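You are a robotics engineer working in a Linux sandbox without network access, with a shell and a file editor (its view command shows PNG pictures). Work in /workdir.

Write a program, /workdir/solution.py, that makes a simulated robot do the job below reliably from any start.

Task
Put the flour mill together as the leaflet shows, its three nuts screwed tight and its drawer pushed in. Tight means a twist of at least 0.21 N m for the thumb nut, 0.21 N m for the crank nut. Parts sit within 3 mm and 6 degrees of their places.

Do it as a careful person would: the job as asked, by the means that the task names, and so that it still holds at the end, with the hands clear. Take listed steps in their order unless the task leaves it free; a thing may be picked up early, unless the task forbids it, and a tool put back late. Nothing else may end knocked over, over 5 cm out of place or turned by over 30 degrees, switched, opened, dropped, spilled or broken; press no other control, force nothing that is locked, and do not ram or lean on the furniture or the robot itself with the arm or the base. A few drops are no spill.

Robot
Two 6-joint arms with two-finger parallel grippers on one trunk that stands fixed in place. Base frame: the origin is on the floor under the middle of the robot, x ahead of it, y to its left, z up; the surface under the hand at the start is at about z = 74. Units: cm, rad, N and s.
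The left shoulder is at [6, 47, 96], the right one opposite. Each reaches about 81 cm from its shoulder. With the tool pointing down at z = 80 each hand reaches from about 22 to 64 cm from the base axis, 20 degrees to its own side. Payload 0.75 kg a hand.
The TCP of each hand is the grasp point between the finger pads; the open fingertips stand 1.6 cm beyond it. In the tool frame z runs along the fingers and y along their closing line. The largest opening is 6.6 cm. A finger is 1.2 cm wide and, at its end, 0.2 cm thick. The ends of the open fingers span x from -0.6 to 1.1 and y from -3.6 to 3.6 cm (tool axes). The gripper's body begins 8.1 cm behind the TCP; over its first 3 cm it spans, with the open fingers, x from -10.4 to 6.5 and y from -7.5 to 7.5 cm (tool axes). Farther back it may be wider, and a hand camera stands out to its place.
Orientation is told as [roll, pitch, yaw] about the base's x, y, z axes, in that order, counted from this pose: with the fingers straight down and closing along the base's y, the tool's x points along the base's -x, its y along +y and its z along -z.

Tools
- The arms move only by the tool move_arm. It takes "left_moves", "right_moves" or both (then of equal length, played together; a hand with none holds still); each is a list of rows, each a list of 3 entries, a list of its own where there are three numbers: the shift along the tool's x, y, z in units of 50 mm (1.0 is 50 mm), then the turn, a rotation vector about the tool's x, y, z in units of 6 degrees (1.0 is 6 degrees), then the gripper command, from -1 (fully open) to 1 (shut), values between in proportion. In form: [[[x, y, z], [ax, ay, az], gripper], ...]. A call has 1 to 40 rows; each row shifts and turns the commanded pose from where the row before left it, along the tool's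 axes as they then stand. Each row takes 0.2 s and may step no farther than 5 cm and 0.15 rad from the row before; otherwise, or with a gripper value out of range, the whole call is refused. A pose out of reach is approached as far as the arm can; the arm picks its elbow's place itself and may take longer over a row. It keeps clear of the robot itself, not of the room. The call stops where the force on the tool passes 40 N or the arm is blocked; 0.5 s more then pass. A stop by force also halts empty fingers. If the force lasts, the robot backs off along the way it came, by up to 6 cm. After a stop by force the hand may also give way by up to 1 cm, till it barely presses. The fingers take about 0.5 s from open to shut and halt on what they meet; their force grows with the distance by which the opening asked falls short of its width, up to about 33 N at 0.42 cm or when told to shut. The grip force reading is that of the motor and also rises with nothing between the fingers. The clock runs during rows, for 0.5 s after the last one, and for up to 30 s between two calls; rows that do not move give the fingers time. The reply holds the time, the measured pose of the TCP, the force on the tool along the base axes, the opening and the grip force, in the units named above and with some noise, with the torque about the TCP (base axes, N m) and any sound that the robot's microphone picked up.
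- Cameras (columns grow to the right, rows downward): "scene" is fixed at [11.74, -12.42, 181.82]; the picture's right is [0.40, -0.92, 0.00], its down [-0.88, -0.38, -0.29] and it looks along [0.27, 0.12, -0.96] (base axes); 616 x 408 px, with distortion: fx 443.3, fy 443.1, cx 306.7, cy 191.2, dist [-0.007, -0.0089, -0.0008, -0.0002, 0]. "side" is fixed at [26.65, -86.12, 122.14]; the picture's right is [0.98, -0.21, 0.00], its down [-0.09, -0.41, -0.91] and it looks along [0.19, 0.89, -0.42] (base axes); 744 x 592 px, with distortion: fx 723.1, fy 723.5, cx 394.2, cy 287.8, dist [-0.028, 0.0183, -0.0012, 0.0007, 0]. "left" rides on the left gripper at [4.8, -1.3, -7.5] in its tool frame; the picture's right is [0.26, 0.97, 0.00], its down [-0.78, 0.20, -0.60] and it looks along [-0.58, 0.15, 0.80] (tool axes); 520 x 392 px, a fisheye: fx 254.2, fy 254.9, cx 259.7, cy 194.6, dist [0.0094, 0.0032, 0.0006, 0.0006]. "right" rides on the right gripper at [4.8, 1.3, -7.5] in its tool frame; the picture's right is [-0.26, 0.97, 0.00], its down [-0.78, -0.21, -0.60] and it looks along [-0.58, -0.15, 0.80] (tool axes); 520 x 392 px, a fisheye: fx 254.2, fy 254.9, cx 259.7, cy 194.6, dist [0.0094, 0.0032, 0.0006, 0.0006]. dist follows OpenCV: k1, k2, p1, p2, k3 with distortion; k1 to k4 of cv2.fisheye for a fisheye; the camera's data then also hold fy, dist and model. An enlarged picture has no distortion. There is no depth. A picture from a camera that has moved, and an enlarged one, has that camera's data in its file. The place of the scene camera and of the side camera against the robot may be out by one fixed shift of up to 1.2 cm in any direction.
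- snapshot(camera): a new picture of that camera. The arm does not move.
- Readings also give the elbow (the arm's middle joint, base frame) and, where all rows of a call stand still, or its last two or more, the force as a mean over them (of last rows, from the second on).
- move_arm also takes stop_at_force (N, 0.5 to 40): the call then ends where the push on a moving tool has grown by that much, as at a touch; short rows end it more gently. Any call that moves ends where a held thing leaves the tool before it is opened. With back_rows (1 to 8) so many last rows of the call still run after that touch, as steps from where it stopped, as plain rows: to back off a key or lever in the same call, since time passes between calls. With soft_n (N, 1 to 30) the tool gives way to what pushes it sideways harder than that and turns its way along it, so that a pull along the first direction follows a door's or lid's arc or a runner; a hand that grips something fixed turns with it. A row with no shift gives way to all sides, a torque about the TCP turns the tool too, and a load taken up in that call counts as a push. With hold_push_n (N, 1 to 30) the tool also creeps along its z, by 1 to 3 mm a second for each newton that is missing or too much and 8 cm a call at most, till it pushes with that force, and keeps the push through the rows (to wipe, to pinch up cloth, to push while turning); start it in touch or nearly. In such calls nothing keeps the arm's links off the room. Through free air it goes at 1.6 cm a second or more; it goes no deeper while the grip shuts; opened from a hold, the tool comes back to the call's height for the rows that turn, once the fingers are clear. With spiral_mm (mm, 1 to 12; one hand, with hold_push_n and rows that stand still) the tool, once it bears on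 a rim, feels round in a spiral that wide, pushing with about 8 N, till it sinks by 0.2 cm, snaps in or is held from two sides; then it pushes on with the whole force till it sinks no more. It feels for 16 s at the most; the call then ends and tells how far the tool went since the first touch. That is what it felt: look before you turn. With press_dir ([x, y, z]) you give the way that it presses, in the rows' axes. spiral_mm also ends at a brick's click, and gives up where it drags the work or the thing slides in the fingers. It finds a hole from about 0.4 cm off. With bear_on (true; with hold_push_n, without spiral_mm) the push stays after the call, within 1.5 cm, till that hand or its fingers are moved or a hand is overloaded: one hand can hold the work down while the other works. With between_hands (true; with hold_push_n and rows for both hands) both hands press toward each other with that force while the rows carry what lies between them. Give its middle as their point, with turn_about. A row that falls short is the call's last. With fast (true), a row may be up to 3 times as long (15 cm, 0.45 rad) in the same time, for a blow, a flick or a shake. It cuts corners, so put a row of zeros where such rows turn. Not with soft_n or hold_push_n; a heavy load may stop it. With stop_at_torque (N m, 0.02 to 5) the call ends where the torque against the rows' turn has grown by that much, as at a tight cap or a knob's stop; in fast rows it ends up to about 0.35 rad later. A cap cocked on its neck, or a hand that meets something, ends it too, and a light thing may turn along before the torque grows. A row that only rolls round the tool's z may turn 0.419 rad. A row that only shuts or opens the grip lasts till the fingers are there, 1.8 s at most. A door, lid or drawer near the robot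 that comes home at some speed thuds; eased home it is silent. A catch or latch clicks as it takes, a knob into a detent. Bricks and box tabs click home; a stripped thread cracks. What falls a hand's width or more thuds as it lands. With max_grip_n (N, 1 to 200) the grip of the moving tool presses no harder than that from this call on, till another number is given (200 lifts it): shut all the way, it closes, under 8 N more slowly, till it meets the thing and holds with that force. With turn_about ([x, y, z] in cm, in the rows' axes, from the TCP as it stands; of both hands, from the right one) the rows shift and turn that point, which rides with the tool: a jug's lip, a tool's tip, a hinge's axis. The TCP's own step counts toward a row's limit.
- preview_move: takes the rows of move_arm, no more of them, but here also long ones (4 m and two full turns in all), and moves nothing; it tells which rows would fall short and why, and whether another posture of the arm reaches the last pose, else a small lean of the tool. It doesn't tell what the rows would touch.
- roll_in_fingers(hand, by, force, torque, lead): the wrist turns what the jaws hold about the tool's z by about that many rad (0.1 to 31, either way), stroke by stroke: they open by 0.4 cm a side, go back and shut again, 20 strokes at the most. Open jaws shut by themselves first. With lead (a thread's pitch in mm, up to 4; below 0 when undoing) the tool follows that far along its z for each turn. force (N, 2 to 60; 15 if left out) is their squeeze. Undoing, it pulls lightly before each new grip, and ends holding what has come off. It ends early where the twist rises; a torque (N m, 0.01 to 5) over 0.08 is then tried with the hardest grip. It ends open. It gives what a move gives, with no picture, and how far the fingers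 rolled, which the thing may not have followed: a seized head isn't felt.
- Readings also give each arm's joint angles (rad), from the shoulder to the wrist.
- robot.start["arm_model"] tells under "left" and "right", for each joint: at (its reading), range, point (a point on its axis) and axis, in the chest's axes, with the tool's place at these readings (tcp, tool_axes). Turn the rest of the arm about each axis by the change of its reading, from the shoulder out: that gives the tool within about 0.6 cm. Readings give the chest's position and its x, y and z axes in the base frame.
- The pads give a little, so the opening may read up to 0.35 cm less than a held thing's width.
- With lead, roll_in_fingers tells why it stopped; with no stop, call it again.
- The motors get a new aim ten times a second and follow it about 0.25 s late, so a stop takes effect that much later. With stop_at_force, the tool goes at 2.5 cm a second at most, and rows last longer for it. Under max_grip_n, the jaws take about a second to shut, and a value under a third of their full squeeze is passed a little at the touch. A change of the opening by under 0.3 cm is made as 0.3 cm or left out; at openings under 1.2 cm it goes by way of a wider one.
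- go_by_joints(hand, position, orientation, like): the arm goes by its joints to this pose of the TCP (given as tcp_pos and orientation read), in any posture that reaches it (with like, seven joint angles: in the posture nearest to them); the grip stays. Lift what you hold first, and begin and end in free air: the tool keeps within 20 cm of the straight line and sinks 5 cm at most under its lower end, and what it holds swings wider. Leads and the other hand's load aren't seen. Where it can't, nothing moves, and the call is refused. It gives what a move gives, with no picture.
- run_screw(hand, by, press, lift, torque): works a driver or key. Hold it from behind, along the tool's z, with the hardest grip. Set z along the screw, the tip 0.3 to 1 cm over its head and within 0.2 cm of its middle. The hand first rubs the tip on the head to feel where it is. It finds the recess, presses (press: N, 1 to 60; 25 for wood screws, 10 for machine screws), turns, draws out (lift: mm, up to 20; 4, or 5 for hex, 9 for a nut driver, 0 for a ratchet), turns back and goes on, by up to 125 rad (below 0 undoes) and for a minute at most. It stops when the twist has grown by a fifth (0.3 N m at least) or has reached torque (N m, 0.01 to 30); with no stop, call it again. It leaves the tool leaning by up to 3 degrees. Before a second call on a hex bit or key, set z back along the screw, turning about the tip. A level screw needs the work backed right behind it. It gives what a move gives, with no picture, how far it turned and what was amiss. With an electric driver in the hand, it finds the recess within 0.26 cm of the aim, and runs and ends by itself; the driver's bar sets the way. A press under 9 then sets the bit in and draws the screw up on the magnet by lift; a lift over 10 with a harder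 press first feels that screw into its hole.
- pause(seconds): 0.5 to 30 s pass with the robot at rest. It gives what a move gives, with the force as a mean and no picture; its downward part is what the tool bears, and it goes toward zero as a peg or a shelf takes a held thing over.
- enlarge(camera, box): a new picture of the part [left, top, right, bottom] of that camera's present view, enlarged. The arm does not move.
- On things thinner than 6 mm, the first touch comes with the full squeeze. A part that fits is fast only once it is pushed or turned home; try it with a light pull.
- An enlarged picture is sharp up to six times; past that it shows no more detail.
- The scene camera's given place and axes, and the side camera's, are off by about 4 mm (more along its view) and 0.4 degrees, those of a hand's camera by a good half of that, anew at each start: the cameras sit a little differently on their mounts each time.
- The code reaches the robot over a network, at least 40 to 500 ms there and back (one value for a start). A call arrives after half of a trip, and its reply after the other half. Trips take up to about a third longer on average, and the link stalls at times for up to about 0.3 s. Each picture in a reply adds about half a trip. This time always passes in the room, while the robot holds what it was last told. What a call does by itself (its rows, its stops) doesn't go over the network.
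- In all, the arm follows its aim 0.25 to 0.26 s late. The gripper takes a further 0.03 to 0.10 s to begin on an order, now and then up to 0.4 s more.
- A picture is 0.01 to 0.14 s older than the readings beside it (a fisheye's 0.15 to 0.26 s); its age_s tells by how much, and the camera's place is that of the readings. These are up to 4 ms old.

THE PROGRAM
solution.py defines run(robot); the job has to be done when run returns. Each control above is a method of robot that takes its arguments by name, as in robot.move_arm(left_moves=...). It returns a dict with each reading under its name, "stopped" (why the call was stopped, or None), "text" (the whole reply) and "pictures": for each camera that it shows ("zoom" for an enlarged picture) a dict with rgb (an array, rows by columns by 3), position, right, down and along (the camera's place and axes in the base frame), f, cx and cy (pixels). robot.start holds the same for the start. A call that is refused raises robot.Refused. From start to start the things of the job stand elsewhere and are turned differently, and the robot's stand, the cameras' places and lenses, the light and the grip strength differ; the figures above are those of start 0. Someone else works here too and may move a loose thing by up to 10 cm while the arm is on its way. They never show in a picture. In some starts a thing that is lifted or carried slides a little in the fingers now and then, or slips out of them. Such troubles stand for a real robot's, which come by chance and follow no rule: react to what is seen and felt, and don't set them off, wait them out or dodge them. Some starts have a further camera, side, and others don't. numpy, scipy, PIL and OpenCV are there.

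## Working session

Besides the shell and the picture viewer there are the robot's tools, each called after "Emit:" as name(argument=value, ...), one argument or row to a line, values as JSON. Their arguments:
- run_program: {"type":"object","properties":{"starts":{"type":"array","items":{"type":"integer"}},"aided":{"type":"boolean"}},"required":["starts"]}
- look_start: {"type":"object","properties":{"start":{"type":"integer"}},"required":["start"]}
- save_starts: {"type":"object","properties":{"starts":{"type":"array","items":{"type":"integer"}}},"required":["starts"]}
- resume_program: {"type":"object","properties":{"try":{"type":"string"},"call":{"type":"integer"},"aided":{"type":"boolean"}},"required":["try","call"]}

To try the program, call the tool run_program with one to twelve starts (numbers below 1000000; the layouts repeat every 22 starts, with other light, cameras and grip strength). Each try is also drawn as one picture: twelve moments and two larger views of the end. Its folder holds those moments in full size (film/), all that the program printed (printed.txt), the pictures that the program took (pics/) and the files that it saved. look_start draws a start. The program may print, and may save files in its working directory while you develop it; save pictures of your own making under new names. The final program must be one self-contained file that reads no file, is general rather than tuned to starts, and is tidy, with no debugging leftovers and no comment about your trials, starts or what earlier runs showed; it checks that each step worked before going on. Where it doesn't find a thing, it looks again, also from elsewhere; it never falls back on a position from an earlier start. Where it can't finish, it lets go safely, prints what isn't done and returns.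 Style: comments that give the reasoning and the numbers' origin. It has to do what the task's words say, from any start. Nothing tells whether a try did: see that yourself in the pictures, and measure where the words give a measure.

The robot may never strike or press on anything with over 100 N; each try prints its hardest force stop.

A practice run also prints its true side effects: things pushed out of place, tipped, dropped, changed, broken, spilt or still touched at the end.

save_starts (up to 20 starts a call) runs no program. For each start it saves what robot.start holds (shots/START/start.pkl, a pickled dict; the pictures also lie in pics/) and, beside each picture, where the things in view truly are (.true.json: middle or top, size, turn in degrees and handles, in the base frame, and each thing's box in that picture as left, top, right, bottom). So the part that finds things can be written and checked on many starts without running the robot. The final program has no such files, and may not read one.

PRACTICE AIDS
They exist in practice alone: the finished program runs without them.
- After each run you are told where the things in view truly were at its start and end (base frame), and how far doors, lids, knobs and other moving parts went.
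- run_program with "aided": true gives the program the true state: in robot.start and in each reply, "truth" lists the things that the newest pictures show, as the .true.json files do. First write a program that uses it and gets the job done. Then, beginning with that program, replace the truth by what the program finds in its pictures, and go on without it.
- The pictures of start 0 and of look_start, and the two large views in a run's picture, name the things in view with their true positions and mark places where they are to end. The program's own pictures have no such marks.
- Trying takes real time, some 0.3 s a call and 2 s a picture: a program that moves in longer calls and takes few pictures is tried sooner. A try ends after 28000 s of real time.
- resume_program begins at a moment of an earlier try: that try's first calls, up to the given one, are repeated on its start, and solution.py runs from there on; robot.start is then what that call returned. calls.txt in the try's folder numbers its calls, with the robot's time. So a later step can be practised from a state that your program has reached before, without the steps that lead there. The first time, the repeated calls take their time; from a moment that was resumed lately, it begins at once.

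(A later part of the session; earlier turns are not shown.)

```bash
cd /workdir; grep -v '   fit' runs/049_start52/printed.txt | grep -E 'stroke|swing|#####|!!|crank|drawer' | cut -c1-130 | awk '{printf "%s | ", $0; if (NR%3==0) printf "\n"}' | sed 's/   stroke/s/g' | head -90; echo; cat runs/049_start52/calls.txt | sed -n 440,470p | cut -c1-160
```

```text
    guess drawer [ 31.21 -34.87  74.  ] 166 score 0.198 merit 0.69 colour 0.55 n 1040 |     guess crank [ 39.54 -25.45  74.  ] -85 score 0.257 merit 0.59 colour 0.61 n 513 |     guess crank nut [32.15 21.21 76.03] -94 score 0.187 merit 0.83 colour 0.47 n 99 | 
##### lower bushing clock 117.5 cpu 74 | ##### spindle clock 173.9 cpu 81 | ##### cone burr clock 226.9 cpu 91 | 
##### burr housing clock 289.2 cpu 96 | ##### first spacer clock 357.1 cpu 101 | ##### second spacer clock 425.1 cpu 109 | 
##### hopper clock 481.0 cpu 115 | ##### bridge clock 545.8 cpu 122 | ##### upper bushing clock 611.0 cpu 127 | 
##### first thumb nut clock 668.1 cpu 133 |    swing left [ 97.5   63.75  30.    -3.75 -37.5 ] idle [ 0.07 -0.01  0.07  0.1 ] | s 0 h 0.62 gap 2.67 twist -0.01 | 
s 1 h 0.58 gap 2.52 twist 0.02 | s 2 h 0.53 gap 2.52 twist 0.03 | s 3 h 0.49 gap 2.52 twist 0.00 | 
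s 4 h 0.44 gap 2.52 twist 0.02 | s 5 h 0.41 gap 2.52 twist 0.03 | s 6 h 0.37 gap 2.52 twist -0.03 | 
s 7 h 0.33 gap 2.52 twist -0.03 | s 8 h 0.29 gap 2.52 twist -0.02 | s 9 h 0.25 gap 2.52 twist 0.00 | 
s 10 h 0.21 gap 2.52 twist 0.02 | s 11 h 0.17 gap 2.52 twist -0.01 | s 12 h 0.13 gap 2.52 twist -0.01 | 
s 13 h 0.11 gap 2.52 twist 0.01 | s 13 h 0.10 gap 2.52 twist 0.08 | s 13 h 0.09 gap 2.52 twist 0.06 | 
s 13 h 0.09 gap 2.52 twist 0.06 | s 14 h 0.08 gap 2.52 twist 0.01 | s 14 h 0.07 gap 2.52 twist 0.07 | 
s 14 h 0.06 gap 2.52 twist 0.05 | s 14 h 0.05 gap 2.52 twist -0.04 | s 15 h 0.04 gap 2.52 twist -0.02 | 
s 15 h 0.03 gap 2.52 twist 0.04 | s 15 h 0.02 gap 2.52 twist 0.02 | s 15 h 0.01 gap 2.52 twist -0.02 | 
s 16 h 0.01 gap 2.52 twist 0.18 | s 16 h 0.00 gap 2.61 twist 0.34 | s 16 h 0.00 gap 2.52 twist 0.02 | 
s 16 h 0.00 gap 2.49 twist -0.04 | s 17 h 0.00 gap 2.70 twist 0.31 | ##### second thumb nut clock 992.3 cpu 146 | 
   swing right [202.5  170.62 138.75 106.87  75.  ] idle [ 0.06 -0.02  0.02  0.04] | s 0 h 0.57 gap 2.55 twist 0.07 | s 1 h 0.54 gap 2.52 twist 0.06 | 
s 2 h 0.50 gap 2.52 twist 0.03 | s 3 h 0.47 gap 2.55 twist 0.08 | s 4 h 0.42 gap 2.52 twist 0.01 | 
s 5 h 0.38 gap 2.52 twist 0.06 | s 6 h 0.34 gap 2.52 twist 0.06 | s 7 h 0.31 gap 2.52 twist 0.02 | 
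s 8 h 0.28 gap 2.52 twist 0.06 | s 9 h 0.24 gap 2.55 twist 0.02 | s 10 h 0.16 gap 2.55 twist 0.03 | 
s 11 h 0.16 gap 2.52 twist 0.01 | s 11 h 0.16 gap 2.52 twist 0.10 | s 11 h 0.15 gap 2.52 twist 0.05 | 
s 11 h 0.14 gap 2.52 twist 0.01 | s 12 h 0.14 gap 2.55 twist 0.02 | s 12 h 0.13 gap 2.55 twist 0.08 | 
s 12 h 0.12 gap 2.52 twist 0.03 | s 12 h 0.12 gap 2.52 twist 0.03 | s 13 h 0.11 gap 2.55 twist -0.04 | 
s 13 h 0.10 gap 2.55 twist 0.07 | s 13 h 0.09 gap 2.55 twist 0.03 | s 13 h 0.08 gap 2.52 twist 0.11 | 
s 14 h 0.07 gap 2.55 twist 0.00 | s 14 h 0.06 gap 2.55 twist 0.03 | s 14 h 0.05 gap 2.55 twist 0.04 | 
s 14 h 0.04 gap 2.52 twist 0.06 | s 15 h 0.04 gap 2.52 twist 0.00 | s 15 h 0.03 gap 2.52 twist 0.05 | 
s 15 h 0.02 gap 2.52 twist 0.05 | s 15 h 0.01 gap 2.52 twist 0.07 | s 16 h 0.00 gap 2.55 twist 0.14 | 
s 16 h 0.00 gap 2.64 twist 0.31 | s 16 h 0.00 gap 2.46 twist 0.34 | s 16 h 0.00 gap 1.83 twist 0.07 | 
s 17 h -0.03 gap 2.55 twist 0.21 | ##### crank clock 1364.7 cpu 162 | == saved 769 crank clock 1364.7 | 
  take crank right (0, 36) -0.86 0 90 |    check crank -0.09 0.05 0.09 4.2 134 |       truth: crank [49.3, 4.8, 95.1] yaw 47.0 tilt 4 | 
##### crank nut clock 1420.3 cpu 167 | == saved 808 crank_nut clock 1420.3 |   take crank nut left (22.5, 35) -0.37 270 15 | 
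   check crank nut -0.11 0.15 0.54 1.3 17 |    crank left 134 52 |    crank right 53 0 | 
   crank right 9 0 |    swing left [ 67.5  32.5  -2.5 -37.5] idle [0.03 0.05 0.08] | s 0 h 0.64 gap 2.73 twist 0.06 | 
s 1 h 0.61 gap 2.78 twist 0.03 | s 2 h 0.54 gap 2.75 twist 0.04 | s 3 h 0.51 gap 2.73 twist 0.05 | 
s 4 h 0.48 gap 2.73 twist 0.06 | s 5 h 0.45 gap 2.73 twist 0.04 | s 6 h 0.42 gap 2.75 twist 0.04 | 
s 7 h 0.39 gap 2.75 twist 0.00 | s 8 h 0.33 gap 2.73 twist 0.01 | s 9 h 0.30 gap 2.75 twist 0.06 | 
s 10 h 0.29 gap 2.75 twist 0.02 | s 11 h 0.26 gap 2.75 twist 0.03 | s 12 h 0.21 gap 2.75 twist 0.04 | 
s 13 h 0.18 gap 2.73 twist 0.02 | s 14 h 0.17 gap 2.75 twist 0.02 | s 15 h 0.14 gap 2.73 twist 0.03 | 
s 16 h 0.11 gap 2.75 twist 0.07 | s 16 h 0.10 gap 2.75 twist -0.01 | s 16 h 0.09 gap 2.75 twist 0.03 | 
s 17 h 0.09 gap 2.73 twist 0.06 | s 17 h 0.08 gap 2.73 twist 0.03 | s 17 h 0.07 gap 2.73 twist 0.05 | 
s 18 h 0.06 gap 2.75 twist 0.08 | s 18 h 0.05 gap 2.75 twist 0.03 | s 18 h 0.04 gap 2.73 twist 0.06 | 
s 19 h 0.06 gap 2.75 twist 0.06 | s 19 h 0.05 gap 2.75 twist 0.10 | s 19 h 0.04 gap 2.75 twist 0.10 | 
s 20 h 0.03 gap 2.75 twist 0.08 | s 20 h 0.02 gap 2.75 twist 0.14 | s 20 h 0.01 gap 2.75 twist 0.19 | 
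s 21 h -0.00 gap 2.75 twist 0.21 | s 21 h -0.00 gap 2.75 twist 0.19 | s 21 h -0.00 gap 2.73 twist 0.33 | 
s 22 h -0.02 gap 2.70 twist 0.32 |       truth: crank [46.3, -4.0, 95.3] yaw -85.0 tilt 1 |       truth: crank nut [45.8, 0.8, 95.7] yaw -26.0 tilt 1 | 
##### drawer clock 2054.4 cpu 203 | == saved 1186 drawer clock 2054.4 |   take drawer right (90, 35) -1.73 0 0 | 
   check drawer 0.06 -0.03 4.26 1.0 1 |    drawer 2.0 True [-0.   -0.14 -0.13] | 
440 719.7 s pause
441 719.9 s snapshot
442 720.5 s enlarge
443 722.8 s move_arm
444 724.6 s move_arm
445 726.3 s move_arm
446 728.0 s move_arm
447 729.7 s move_arm
448 730.9 s move_arm
449 735.4 s move_arm
450 736.6 s pause
451 736.9 s enlarge
452 738.4 s move_arm
453 739.6 s move_arm
454 740.9 s move_arm
455 745.4 s move_arm
456 747.1 s move_arm
457 751.7 s move_arm
458 753.0 s move_arm
459 757.5 s move_arm
460 758.8 s move_arm
461 763.4 s move_arm
462 764.6 s pause
463 764.8 s enlarge
464 766.3 s move_arm
465 770.9 s move_arm
466 772.2 s move_arm
467 777.0 s move_arm
468 778.3 s move_arm
469 782.8 s move_arm
470 784.8 s move_arm
```

```bash
cd /workdir; grep -v '   fit' runs/049_start57/printed.txt | grep -E 'stroke|swing|#####|!!|truth' | cut -c1-130 | sed 's/   stroke/s/g' | tail -110 | awk '{printf "%s | ", $0; if (NR%3==0) printf "\n"}'
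```

```text
s 13 h 0.01 gap 2.51 twist -0.05 | s 14 h 0.00 gap 2.51 twist -0.03 | s 14 h 0.00 gap 2.51 twist 0.08 | 
s 14 h 0.00 gap 2.51 twist 0.03 | s 14 h 0.00 gap 2.51 twist 0.01 | s 15 h -0.03 gap 2.51 twist -0.05 | 
s 15 h -0.03 gap 2.51 twist 0.10 | s 15 h -0.03 gap 2.51 twist -0.03 | s 15 h -0.03 gap 2.52 twist 0.04 | 
s 16 h -0.07 gap 2.53 twist 0.35 | s 16 h -0.07 gap 2.50 twist 0.22 | s 16 h -0.07 gap 2.02 twist -0.02 | 
!! the right arm was stopped: stopped in row 5 (right hand): the held thing left the tool; the commanded pose is now the measured  |       truth: flour mill base [47.0, -2.0, 83.5] yaw -87.0 tilt 0 |       truth: bushing [47.0, -1.9, 91.3] yaw 103.0 tilt 0 | 
      truth: bushing [47.0, -1.9, 80.7] yaw -152.0 tilt 0 |       truth: spindle [47.0, -1.9, 87.6] yaw 46.0 tilt 0 |       truth: cone burr [47.1, -1.9, 83.8] yaw 136.0 tilt 0 | 
      truth: burr housing [47.0, -1.9, 83.1] yaw 93.0 tilt 0 |       truth: hopper [47.0, -1.9, 87.3] yaw -9.0 tilt 0 |       truth: spacer [46.7, 3.7, 86.0] yaw 167.0 tilt 0 | 
      truth: spacer [47.2, -7.5, 86.0] yaw 153.0 tilt 0 |       truth: bridge bar [47.0, -1.9, 90.9] yaw 93.0 tilt 0 |       truth: thumb nut [46.7, 3.6, 92.1] yaw -76.0 tilt 0 | 
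      truth: thumb nut [47.2, -7.6, 92.1] yaw 63.0 tilt 0 |    swing right [202.5  168.75 135.   101.25  67.5 ] idle [0.07 0.01 0.06 0.08] | s 0 h -0.08 gap 2.52 twist 0.33 | 
s 0 h -0.08 gap 2.44 twist 0.22 | s 0 h -0.08 gap 1.90 twist 0.01 | !! the right arm was stopped: stopped in row 4 (right hand): the held thing left the tool; the commanded pose is now the measured  | 
      truth: flour mill base [47.1, -2.4, 83.5] yaw -91.0 tilt 0 |       truth: bushing [47.1, -2.4, 91.3] yaw 100.0 tilt 0 |       truth: bushing [47.1, -2.4, 80.7] yaw -155.0 tilt 0 | 
      truth: spindle [47.1, -2.4, 87.6] yaw 42.0 tilt 0 |       truth: cone burr [47.2, -2.4, 83.8] yaw 132.0 tilt 0 |       truth: burr housing [47.1, -2.4, 83.1] yaw 89.0 tilt 0 | 
      truth: hopper [47.1, -2.3, 87.3] yaw -12.0 tilt 0 |       truth: spacer [47.2, 3.2, 86.0] yaw 163.0 tilt 0 |       truth: spacer [47.0, -8.0, 86.0] yaw 150.0 tilt 0 | 
      truth: bridge bar [47.1, -2.4, 90.9] yaw 89.0 tilt 0 |       truth: thumb nut [47.1, 3.2, 92.1] yaw -79.0 tilt 0 |       truth: thumb nut [47.0, -8.0, 92.1] yaw 58.0 tilt 0 | 
   swing right [202.5  170.62 138.75 106.87  75.  ] idle [0.09 0.02 0.06 0.06] | s 0 h -0.08 gap 2.52 twist 0.17 | s 0 h -0.08 gap 2.45 twist 0.13 | 
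s 0 h -0.08 gap 2.02 twist -0.06 | !! the right arm was stopped: stopped in row 5 (right hand): the held thing left the tool; the commanded pose is now the measured  |       truth: flour mill base [47.2, -2.8, 83.5] yaw -94.0 tilt 0 | 
      truth: bushing [47.3, -2.8, 91.3] yaw 96.0 tilt 0 |       truth: bushing [47.3, -2.8, 80.7] yaw -158.0 tilt 0 |       truth: spindle [47.3, -2.8, 87.6] yaw 39.0 tilt 0 | 
      truth: cone burr [47.4, -2.8, 83.8] yaw 129.0 tilt 0 |       truth: burr housing [47.2, -2.8, 83.1] yaw 86.0 tilt 0 |       truth: hopper [47.3, -2.7, 87.3] yaw -15.0 tilt 0 | 
      truth: spacer [47.6, 2.8, 86.0] yaw 160.0 tilt 0 |       truth: spacer [46.8, -8.4, 86.0] yaw 147.0 tilt 0 |       truth: bridge bar [47.2, -2.8, 90.9] yaw 86.0 tilt 0 | 
      truth: thumb nut [47.6, 2.8, 92.1] yaw -82.0 tilt 0 |       truth: thumb nut [46.8, -8.4, 92.1] yaw 55.0 tilt 0 |    swing right [210.   176.25 142.5  108.75  75.  ] idle [ 0.06 -0.03  0.04  0.12] | 
s 0 h -0.08 gap 2.52 twist 0.09 | s 0 h -0.08 gap 2.51 twist 0.18 | s 0 h -0.08 gap 2.20 twist 0.09 | 
!! the right arm was stopped: stopped in row 5 (right hand): the held thing left the tool; the commanded pose is now the measured  |       truth: flour mill base [47.4, -3.4, 83.5] yaw -97.0 tilt 0 |       truth: bushing [47.5, -3.3, 91.3] yaw 93.0 tilt 0 | 
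      truth: bushing [47.5, -3.4, 80.7] yaw -162.0 tilt 0 |       truth: spindle [47.5, -3.4, 87.6] yaw 36.0 tilt 0 |       truth: cone burr [47.6, -3.4, 83.8] yaw 126.0 tilt 0 | 
      truth: burr housing [47.5, -3.3, 83.1] yaw 83.0 tilt 0 |       truth: hopper [47.5, -3.3, 87.3] yaw -19.0 tilt 0 |       truth: spacer [48.2, 2.2, 86.0] yaw 157.0 tilt 0 | 
      truth: spacer [46.7, -8.9, 86.0] yaw 143.0 tilt 0 |       truth: bridge bar [47.5, -3.3, 90.9] yaw 83.0 tilt 0 |       truth: thumb nut [48.1, 2.2, 92.1] yaw -86.0 tilt 0 | 
      truth: thumb nut [46.7, -8.9, 92.1] yaw 51.0 tilt 0 |    swing right [210.   176.25 142.5  108.75  75.  ] idle [0.09 0.03 0.06 0.07] | s 0 h -0.08 gap 2.54 twist -0.08 | 
s 0 h -0.08 gap 2.54 twist 0.05 | s 0 h -0.08 gap 2.21 twist 0.08 | !! the right arm was stopped: stopped in row 5 (right hand): the held thing left the tool; the commanded pose is now the measured  | 
      truth: flour mill base [47.6, -3.9, 83.5] yaw -101.0 tilt 0 |       truth: bushing [47.7, -3.8, 91.3] yaw 92.0 tilt 0 |       truth: bushing [47.7, -3.8, 80.7] yaw -165.0 tilt 0 | 
      truth: spindle [47.7, -3.8, 87.6] yaw 33.0 tilt 0 |       truth: cone burr [47.8, -3.9, 83.8] yaw 123.0 tilt 0 |       truth: burr housing [47.7, -3.8, 83.1] yaw 79.0 tilt 0 | 
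      truth: hopper [47.7, -3.8, 87.3] yaw -22.0 tilt 0 |       truth: spacer [48.7, 1.7, 86.0] yaw 153.0 tilt 0 |       truth: spacer [46.6, -9.3, 86.0] yaw 140.0 tilt 0 | 
      truth: bridge bar [47.6, -3.8, 90.9] yaw 79.0 tilt 0 |       truth: thumb nut [48.7, 1.6, 92.1] yaw -89.0 tilt 0 |       truth: thumb nut [46.6, -9.4, 92.1] yaw 46.0 tilt 0 | 
   swing right [217.5  183.75 150.   116.25  82.5 ] idle [0.07 0.03 0.07 0.1 ] | s 0 h -0.06 gap 2.50 twist 0.08 | s 0 h -0.06 gap 2.14 twist -0.12 | 
!! the right arm was stopped: stopped in row 5 (right hand): the held thing left the tool; the commanded pose is now the measured  |       truth: flour mill base [48.1, -4.8, 83.5] yaw -108.0 tilt 0 |       truth: bushing [48.1, -4.8, 91.3] yaw 86.0 tilt 0 | 
      truth: bushing [48.1, -4.8, 80.7] yaw -172.0 tilt 0 |       truth: spindle [48.2, -4.8, 87.6] yaw 26.0 tilt 0 |       truth: cone burr [48.2, -4.8, 83.8] yaw 116.0 tilt 0 | 
      truth: burr housing [48.1, -4.8, 83.1] yaw 72.0 tilt 0 |       truth: hopper [48.2, -4.8, 87.3] yaw -29.0 tilt 0 |       truth: spacer [49.8, 0.6, 86.0] yaw 146.0 tilt 0 | 
      truth: spacer [46.4, -10.1, 86.0] yaw 133.0 tilt 0 |       truth: bridge bar [48.1, -4.8, 90.9] yaw 72.0 tilt 0 |       truth: thumb nut [49.8, 0.5, 92.1] yaw -96.0 tilt 0 | 
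      truth: thumb nut [46.4, -10.2, 92.1] yaw 39.0 tilt 0 |       truth: flour mill leaflet [65.2, -22.2, 87.3] yaw -90.0 tilt 0 | 
```

```bash
cd /workdir; cat src/10_math.py | sed -n 1,135p; cat src/45_belief.py; grep -n "^def \|^class \|    def " src/20_mesh.py src/30_vision.py; sed -n '/^def hidden/,/^def /p' src/20_mesh.py src/30_vision.py
```

```text
import collections
import contextlib
import functools
import itertools
import math

import cv2
import numpy as np
from scipy.spatial import ConvexHull, cKDTree

# ---------------------------------------------------------------------------
# Poses: 4 x 4 matrices, in cm and rad
# ---------------------------------------------------------------------------

DEG = math.pi / 180
UP = np.array([0.0, 0.0, 1.0])
FINGERS_DOWN = np.diag([-1.0, 1.0, -1.0])  # the tool's axes at roll = pitch = yaw = 0
TABLE = 74.0                               # the table top's height, from the task


def norm(v):
    return float(np.linalg.norm(v))


def unit(v):
    v = np.asarray(v, float)
    return v / np.maximum(np.linalg.norm(v, axis=-1, keepdims=True), 1e-12)


def wrap(angle, period=2 * math.pi):
    return (angle + period / 2) % period - period / 2


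def rot(vector):
    return cv2.Rodrigues(np.asarray(vector, float))[0]


def rot_vector(R):
    sine = np.array([R[2, 1] - R[1, 2], R[0, 2] - R[2, 0], R[1, 0] - R[0, 1]]) / 2
    cosine = (R[0, 0] + R[1, 1] + R[2, 2] - 1) / 2
    if cosine < -0.9:
        return cv2.Rodrigues(np.ascontiguousarray(R[:3, :3]))[0].ravel()
    size = norm(sine)
    return sine if size < 1e-9 else sine * (math.atan2(size, cosine) / size)


def pose(place=(0, 0, 0), R=None):
    T = np.eye(4)
    T[:3, 3] = place
    if R is not None:
        T[:3, :3] = R
    return T


def flat(x, y, z, yaw=0.0):
    """The pose of something that stands upright."""
    return pose((x, y, z), rot((0, 0, yaw)))


def inverse(T):
    return pose(-T[:3, :3].T @ T[:3, 3], T[:3, :3].T)


def twist(six):
    """Shift and rotation vector as a pose."""
    return pose(six[:3], rot(six[3:]))


def untwist(T):
    return np.concatenate([T[:3, 3], rot_vector(T)])


def apply(T, points):
    return np.asarray(points, float) @ T[:3, :3].T + T[:3, 3]


def shifted(T, by):
    return pose(T[:3, 3] + by, T[:3, :3])


def between(A, B, share):
    """The pose that lies this share of the straight way from A to B."""
    turn = rot_vector(A[:3, :3].T @ B[:3, :3])
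    return pose(A[:3, 3] + share * (B[:3, 3] - A[:3, 3]), A[:3, :3] @ rot(share * turn))


def yaw_of(T):
    return math.atan2(T[1, 0] - T[0, 1], T[0, 0] + T[1, 1])


def lean_of(T):
    return math.acos(min(1.0, max(-1.0, T[2, 2])))


def tool_axes(heading, tilt, roll=0.0):
    """Fingers down, then swung out by `tilt` toward `heading`; they close level."""
    return rot((0, 0, heading)) @ rot((0, -tilt, 0)) @ FINGERS_DOWN @ rot((0, 0, roll))


def from_rpy(rpy):
    return rot((0, 0, rpy[2])) @ rot((0, rpy[1], 0)) @ rot((rpy[0], 0, 0)) @ FINGERS_DOWN


def to_rpy(R):
    R = R[:3, :3] @ FINGERS_DOWN
    return [math.atan2(R[2, 1], R[2, 2]), -math.asin(min(1.0, max(-1.0, R[2, 0]))),
            math.atan2(R[1, 0], R[0, 0])]



def adjoint(T):
    """Takes a twist in a child's axes to its parent's, T being the child's pose there."""
    (x, y, z), R = T[:3, 3], T[:3, :3]
    A = np.zeros((6, 6))
    A[:3, :3] = A[3:, 3:] = R
    A[:3, 3:] = np.array([[0, -z, y], [z, 0, -x], [-y, x, 0]]) @ R
    return A


def spun(T, angle):
    """The pose turned about its own z."""
    return T @ flat(0, 0, 0, angle)


def raised(T, by):
    return shifted(T, by * UP)


def sigmas(shift, turn):
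    """Six standard deviations; each half is given as one number or three, the turns in degrees."""
    return np.concatenate([np.broadcast_to(shift, 3), np.broadcast_to(turn, 3) * DEG])


class Trouble(Exception):
    """A step cannot go on as it was planned."""
# ---------------------------------------------------------------------------
# Belief: one Kalman filter over the poses of parts and cameras and over the
# arms' hidden errors. Whatever a picture shows thus also improves the rest.
# ---------------------------------------------------------------------------

class Belief:
    def __init__(self):
        self.cov = np.zeros((0, 0))
        self.owners = []

    def add(self, owner, spread):
        index = np.arange(len(self.cov), len(self.cov) + len(spread))
        self.cov = np.pad(self.cov, (0, len(spread)))
        self.cov[index, index] = np.square(spread)
        self.owners.append((owner, index))
        return index

    def forget(self, index, spread):
        self.cov[index] = self.cov[:, index] = 0
        self.cov[index, index] = np.square(spread)

    def update(self, slopes, surprise, noise):
        shared = self.cov @ slopes.T
        gain = np.linalg.solve(slopes @ shared + noise, shared.T).T
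        self.cov = self.cov - gain @ shared.T
        self.cov = (self.cov + self.cov.T) / 2
        change = gain @ surprise
        for owner, index in self.owners:
            owner.nudge(change[index])


class Frame:
    """An uncertain pose that rides on its parent, or stands in the room."""

    def __init__(self, belief, parent, local, spread):
        self.belief, self.parent, self.local = belief, parent, local
        self.index = belief.add(self, spread)

    @property
    def pose(self):
        return self.parent.pose @ self.local if self.parent else self.local

    def slopes(self):
        """The twist of this frame for each of the belief's errors."""
        if self.parent:
            J = adjoint(inverse(self.local)) @ self.parent.slopes()
        else:
            J = np.zeros((6, len(self.belief.cov)))
        J[:, self.index] += np.eye(6)
        return J

    def seen_from(self, other):
        """This frame's pose in the other's axes, and its slopes."""
        T = inverse(other.pose) @ self.pose
        return T, self.slopes() - adjoint(inverse(T)) @ other.slopes()

    def nudge(self, change):
        self.local = self.local @ twist(change)

    def wander(self, spread):
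        """The covariance of a move whose spread is given in the room's axes; or already as a covariance."""
        if np.ndim(spread) == 2:
            return spread
        A = np.kron(np.eye(2), self.pose[:3, :3].T)
        return A @ np.diag(np.square(spread)) @ A.T

    def loosen(self, spread):
        """Allow for an unseen move."""
        self.belief.cov[np.ix_(self.index, self.index)] += self.wander(spread)

    def relabel(self, turn):
        """Take axes that are turned about z: a symmetric part looks the same in them."""
        self.local = spun(self.local, turn)
        self._carry(adjoint(flat(0, 0, 0, -turn)) @ np.eye(len(self.belief.cov))[self.index])

    def reset(self, parent, local, spread):
        self.parent, self.local = parent, local
        self.belief.forget(self.index, spread)

    def hang_on(self, parent):
        """From now on ride on this parent, or stand in the room."""
        self.local, J = self.seen_from(parent) if parent else (self.pose, self.slopes())
        self.parent = parent
        self._carry(J)

    def _carry(self, slopes):
        A = np.eye(len(self.belief.cov))
        A[self.index] = slopes
        self.belief.cov = A @ self.belief.cov @ A.T
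src/20_mesh.py:6:def circle(radius, x=0.0, y=0.0, n=32):
src/20_mesh.py:13:def rectangle(width, depth, corner=0.0, x=0.0, y=0.0):
src/20_mesh.py:22:def at_height(outline, z):
src/20_mesh.py:26:class Mesh:
src/20_mesh.py:29:    def __init__(self):
src/20_mesh.py:34:    def _add_edges(self, a, b, n0, n1, crease):
src/20_mesh.py:39:    def loft(self, rings, place=None, creases=True, edges=True):
src/20_mesh.py:57:    def lathe(self, profile, x=0.0, y=0.0, n=32, **how):
src/20_mesh.py:61:    def prism(self, outline, low, high, bevel=0.0, **how):
src/20_mesh.py:70:    def lines(self, starts, ends, normal):
src/20_mesh.py:76:    def mark(self, outline, z):
src/20_mesh.py:81:    def hull(self, points):
src/20_mesh.py:91:    def joined(self, other, T):
src/20_mesh.py:100:    def middle(self):
src/20_mesh.py:104:    def radius(self):
src/20_mesh.py:107:    def cloud(self, spacing=0.6):
src/30_vision.py:6:class Picture:
src/30_vision.py:9:    def __init__(self, data):
src/30_vision.py:21:    def project(self, points):
src/30_vision.py:39:    def ray(self, pixels):
src/30_vision.py:52:    def holds(self, pixels, margin=3):
src/30_vision.py:58:    def blurred(self, sigma):
src/30_vision.py:63:    def fields(self, shrink):
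src/30_vision.py:82:    def edges_across(self, pixels, normals, reach):
src/30_vision.py:102:def hidden(points, triangles, slack=0.12):
src/30_vision.py:126:def outline(picture, mesh, T, screens=None, spacing=6.0, most=700, margin=3):
src/30_vision.py:153:def in_picture(picture, T, points, directions):
src/30_vision.py:160:def slide(layers, pixels, reach, shrink):
src/30_vision.py:172:def slide_scores(picture, pixels, normals, reach, shrink):
src/30_vision.py:179:def pixel_slopes(picture, T, points, normals):
src/30_vision.py:188:def snap(offsets, clearness, moved, sigma):
def hidden(points, triangles, slack=0.12):
    """Which points lie behind one of the triangles; all in the camera's axes."""
    normal = np.cross(triangles[:, 1] - triangles[:, 0], triangles[:, 2] - triangles[:, 0])
    level = (normal * triangles[:, 0]).sum(1)
    facing = (level < 0) & (triangles[:, :, 2].max(1) > 0.5)
    triangles, normal, level = triangles[facing], normal[facing], level[facing]
    result = np.zeros(len(points), bool)
    if not len(points) or not len(triangles):
        return result
    spots = (points[:, :2] / points[:, 2:]).astype(np.float32)
    corners = (triangles[:, :, :2] / np.maximum(triangles[:, :, 2:], 1e-3)).astype(np.float32)
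    low, high = corners.min(1), corners.max(1)
    near = np.flatnonzero((high >= spots.min(0)).all(1) & (low <= spots.max(0)).all(1))
    x, y = spots[:, :1], spots[:, 1:]
    i, j = np.nonzero((x >= low[near, 0]) & (x <= high[near, 0]) & (y >= low[near, 1]) & (y <= high[near, 1]))
    j = near[j]
    sides = np.cross(triangles, np.roll(triangles, -1, 1))
    inside = (np.einsum("nk,nsk->ns", points[i], sides[j]) < 0).all(1)
    i, j = i[inside], j[inside]
    share = level[j] / np.minimum((normal[j] * points[i]).sum(1), -1e-12)
    result[i[(1 - share) * np.linalg.norm(points[i], axis=1) > slack]] = True
    return result


def outline(picture, mesh, T, screens=None, spacing=6.0, most=700, margin=3):
```

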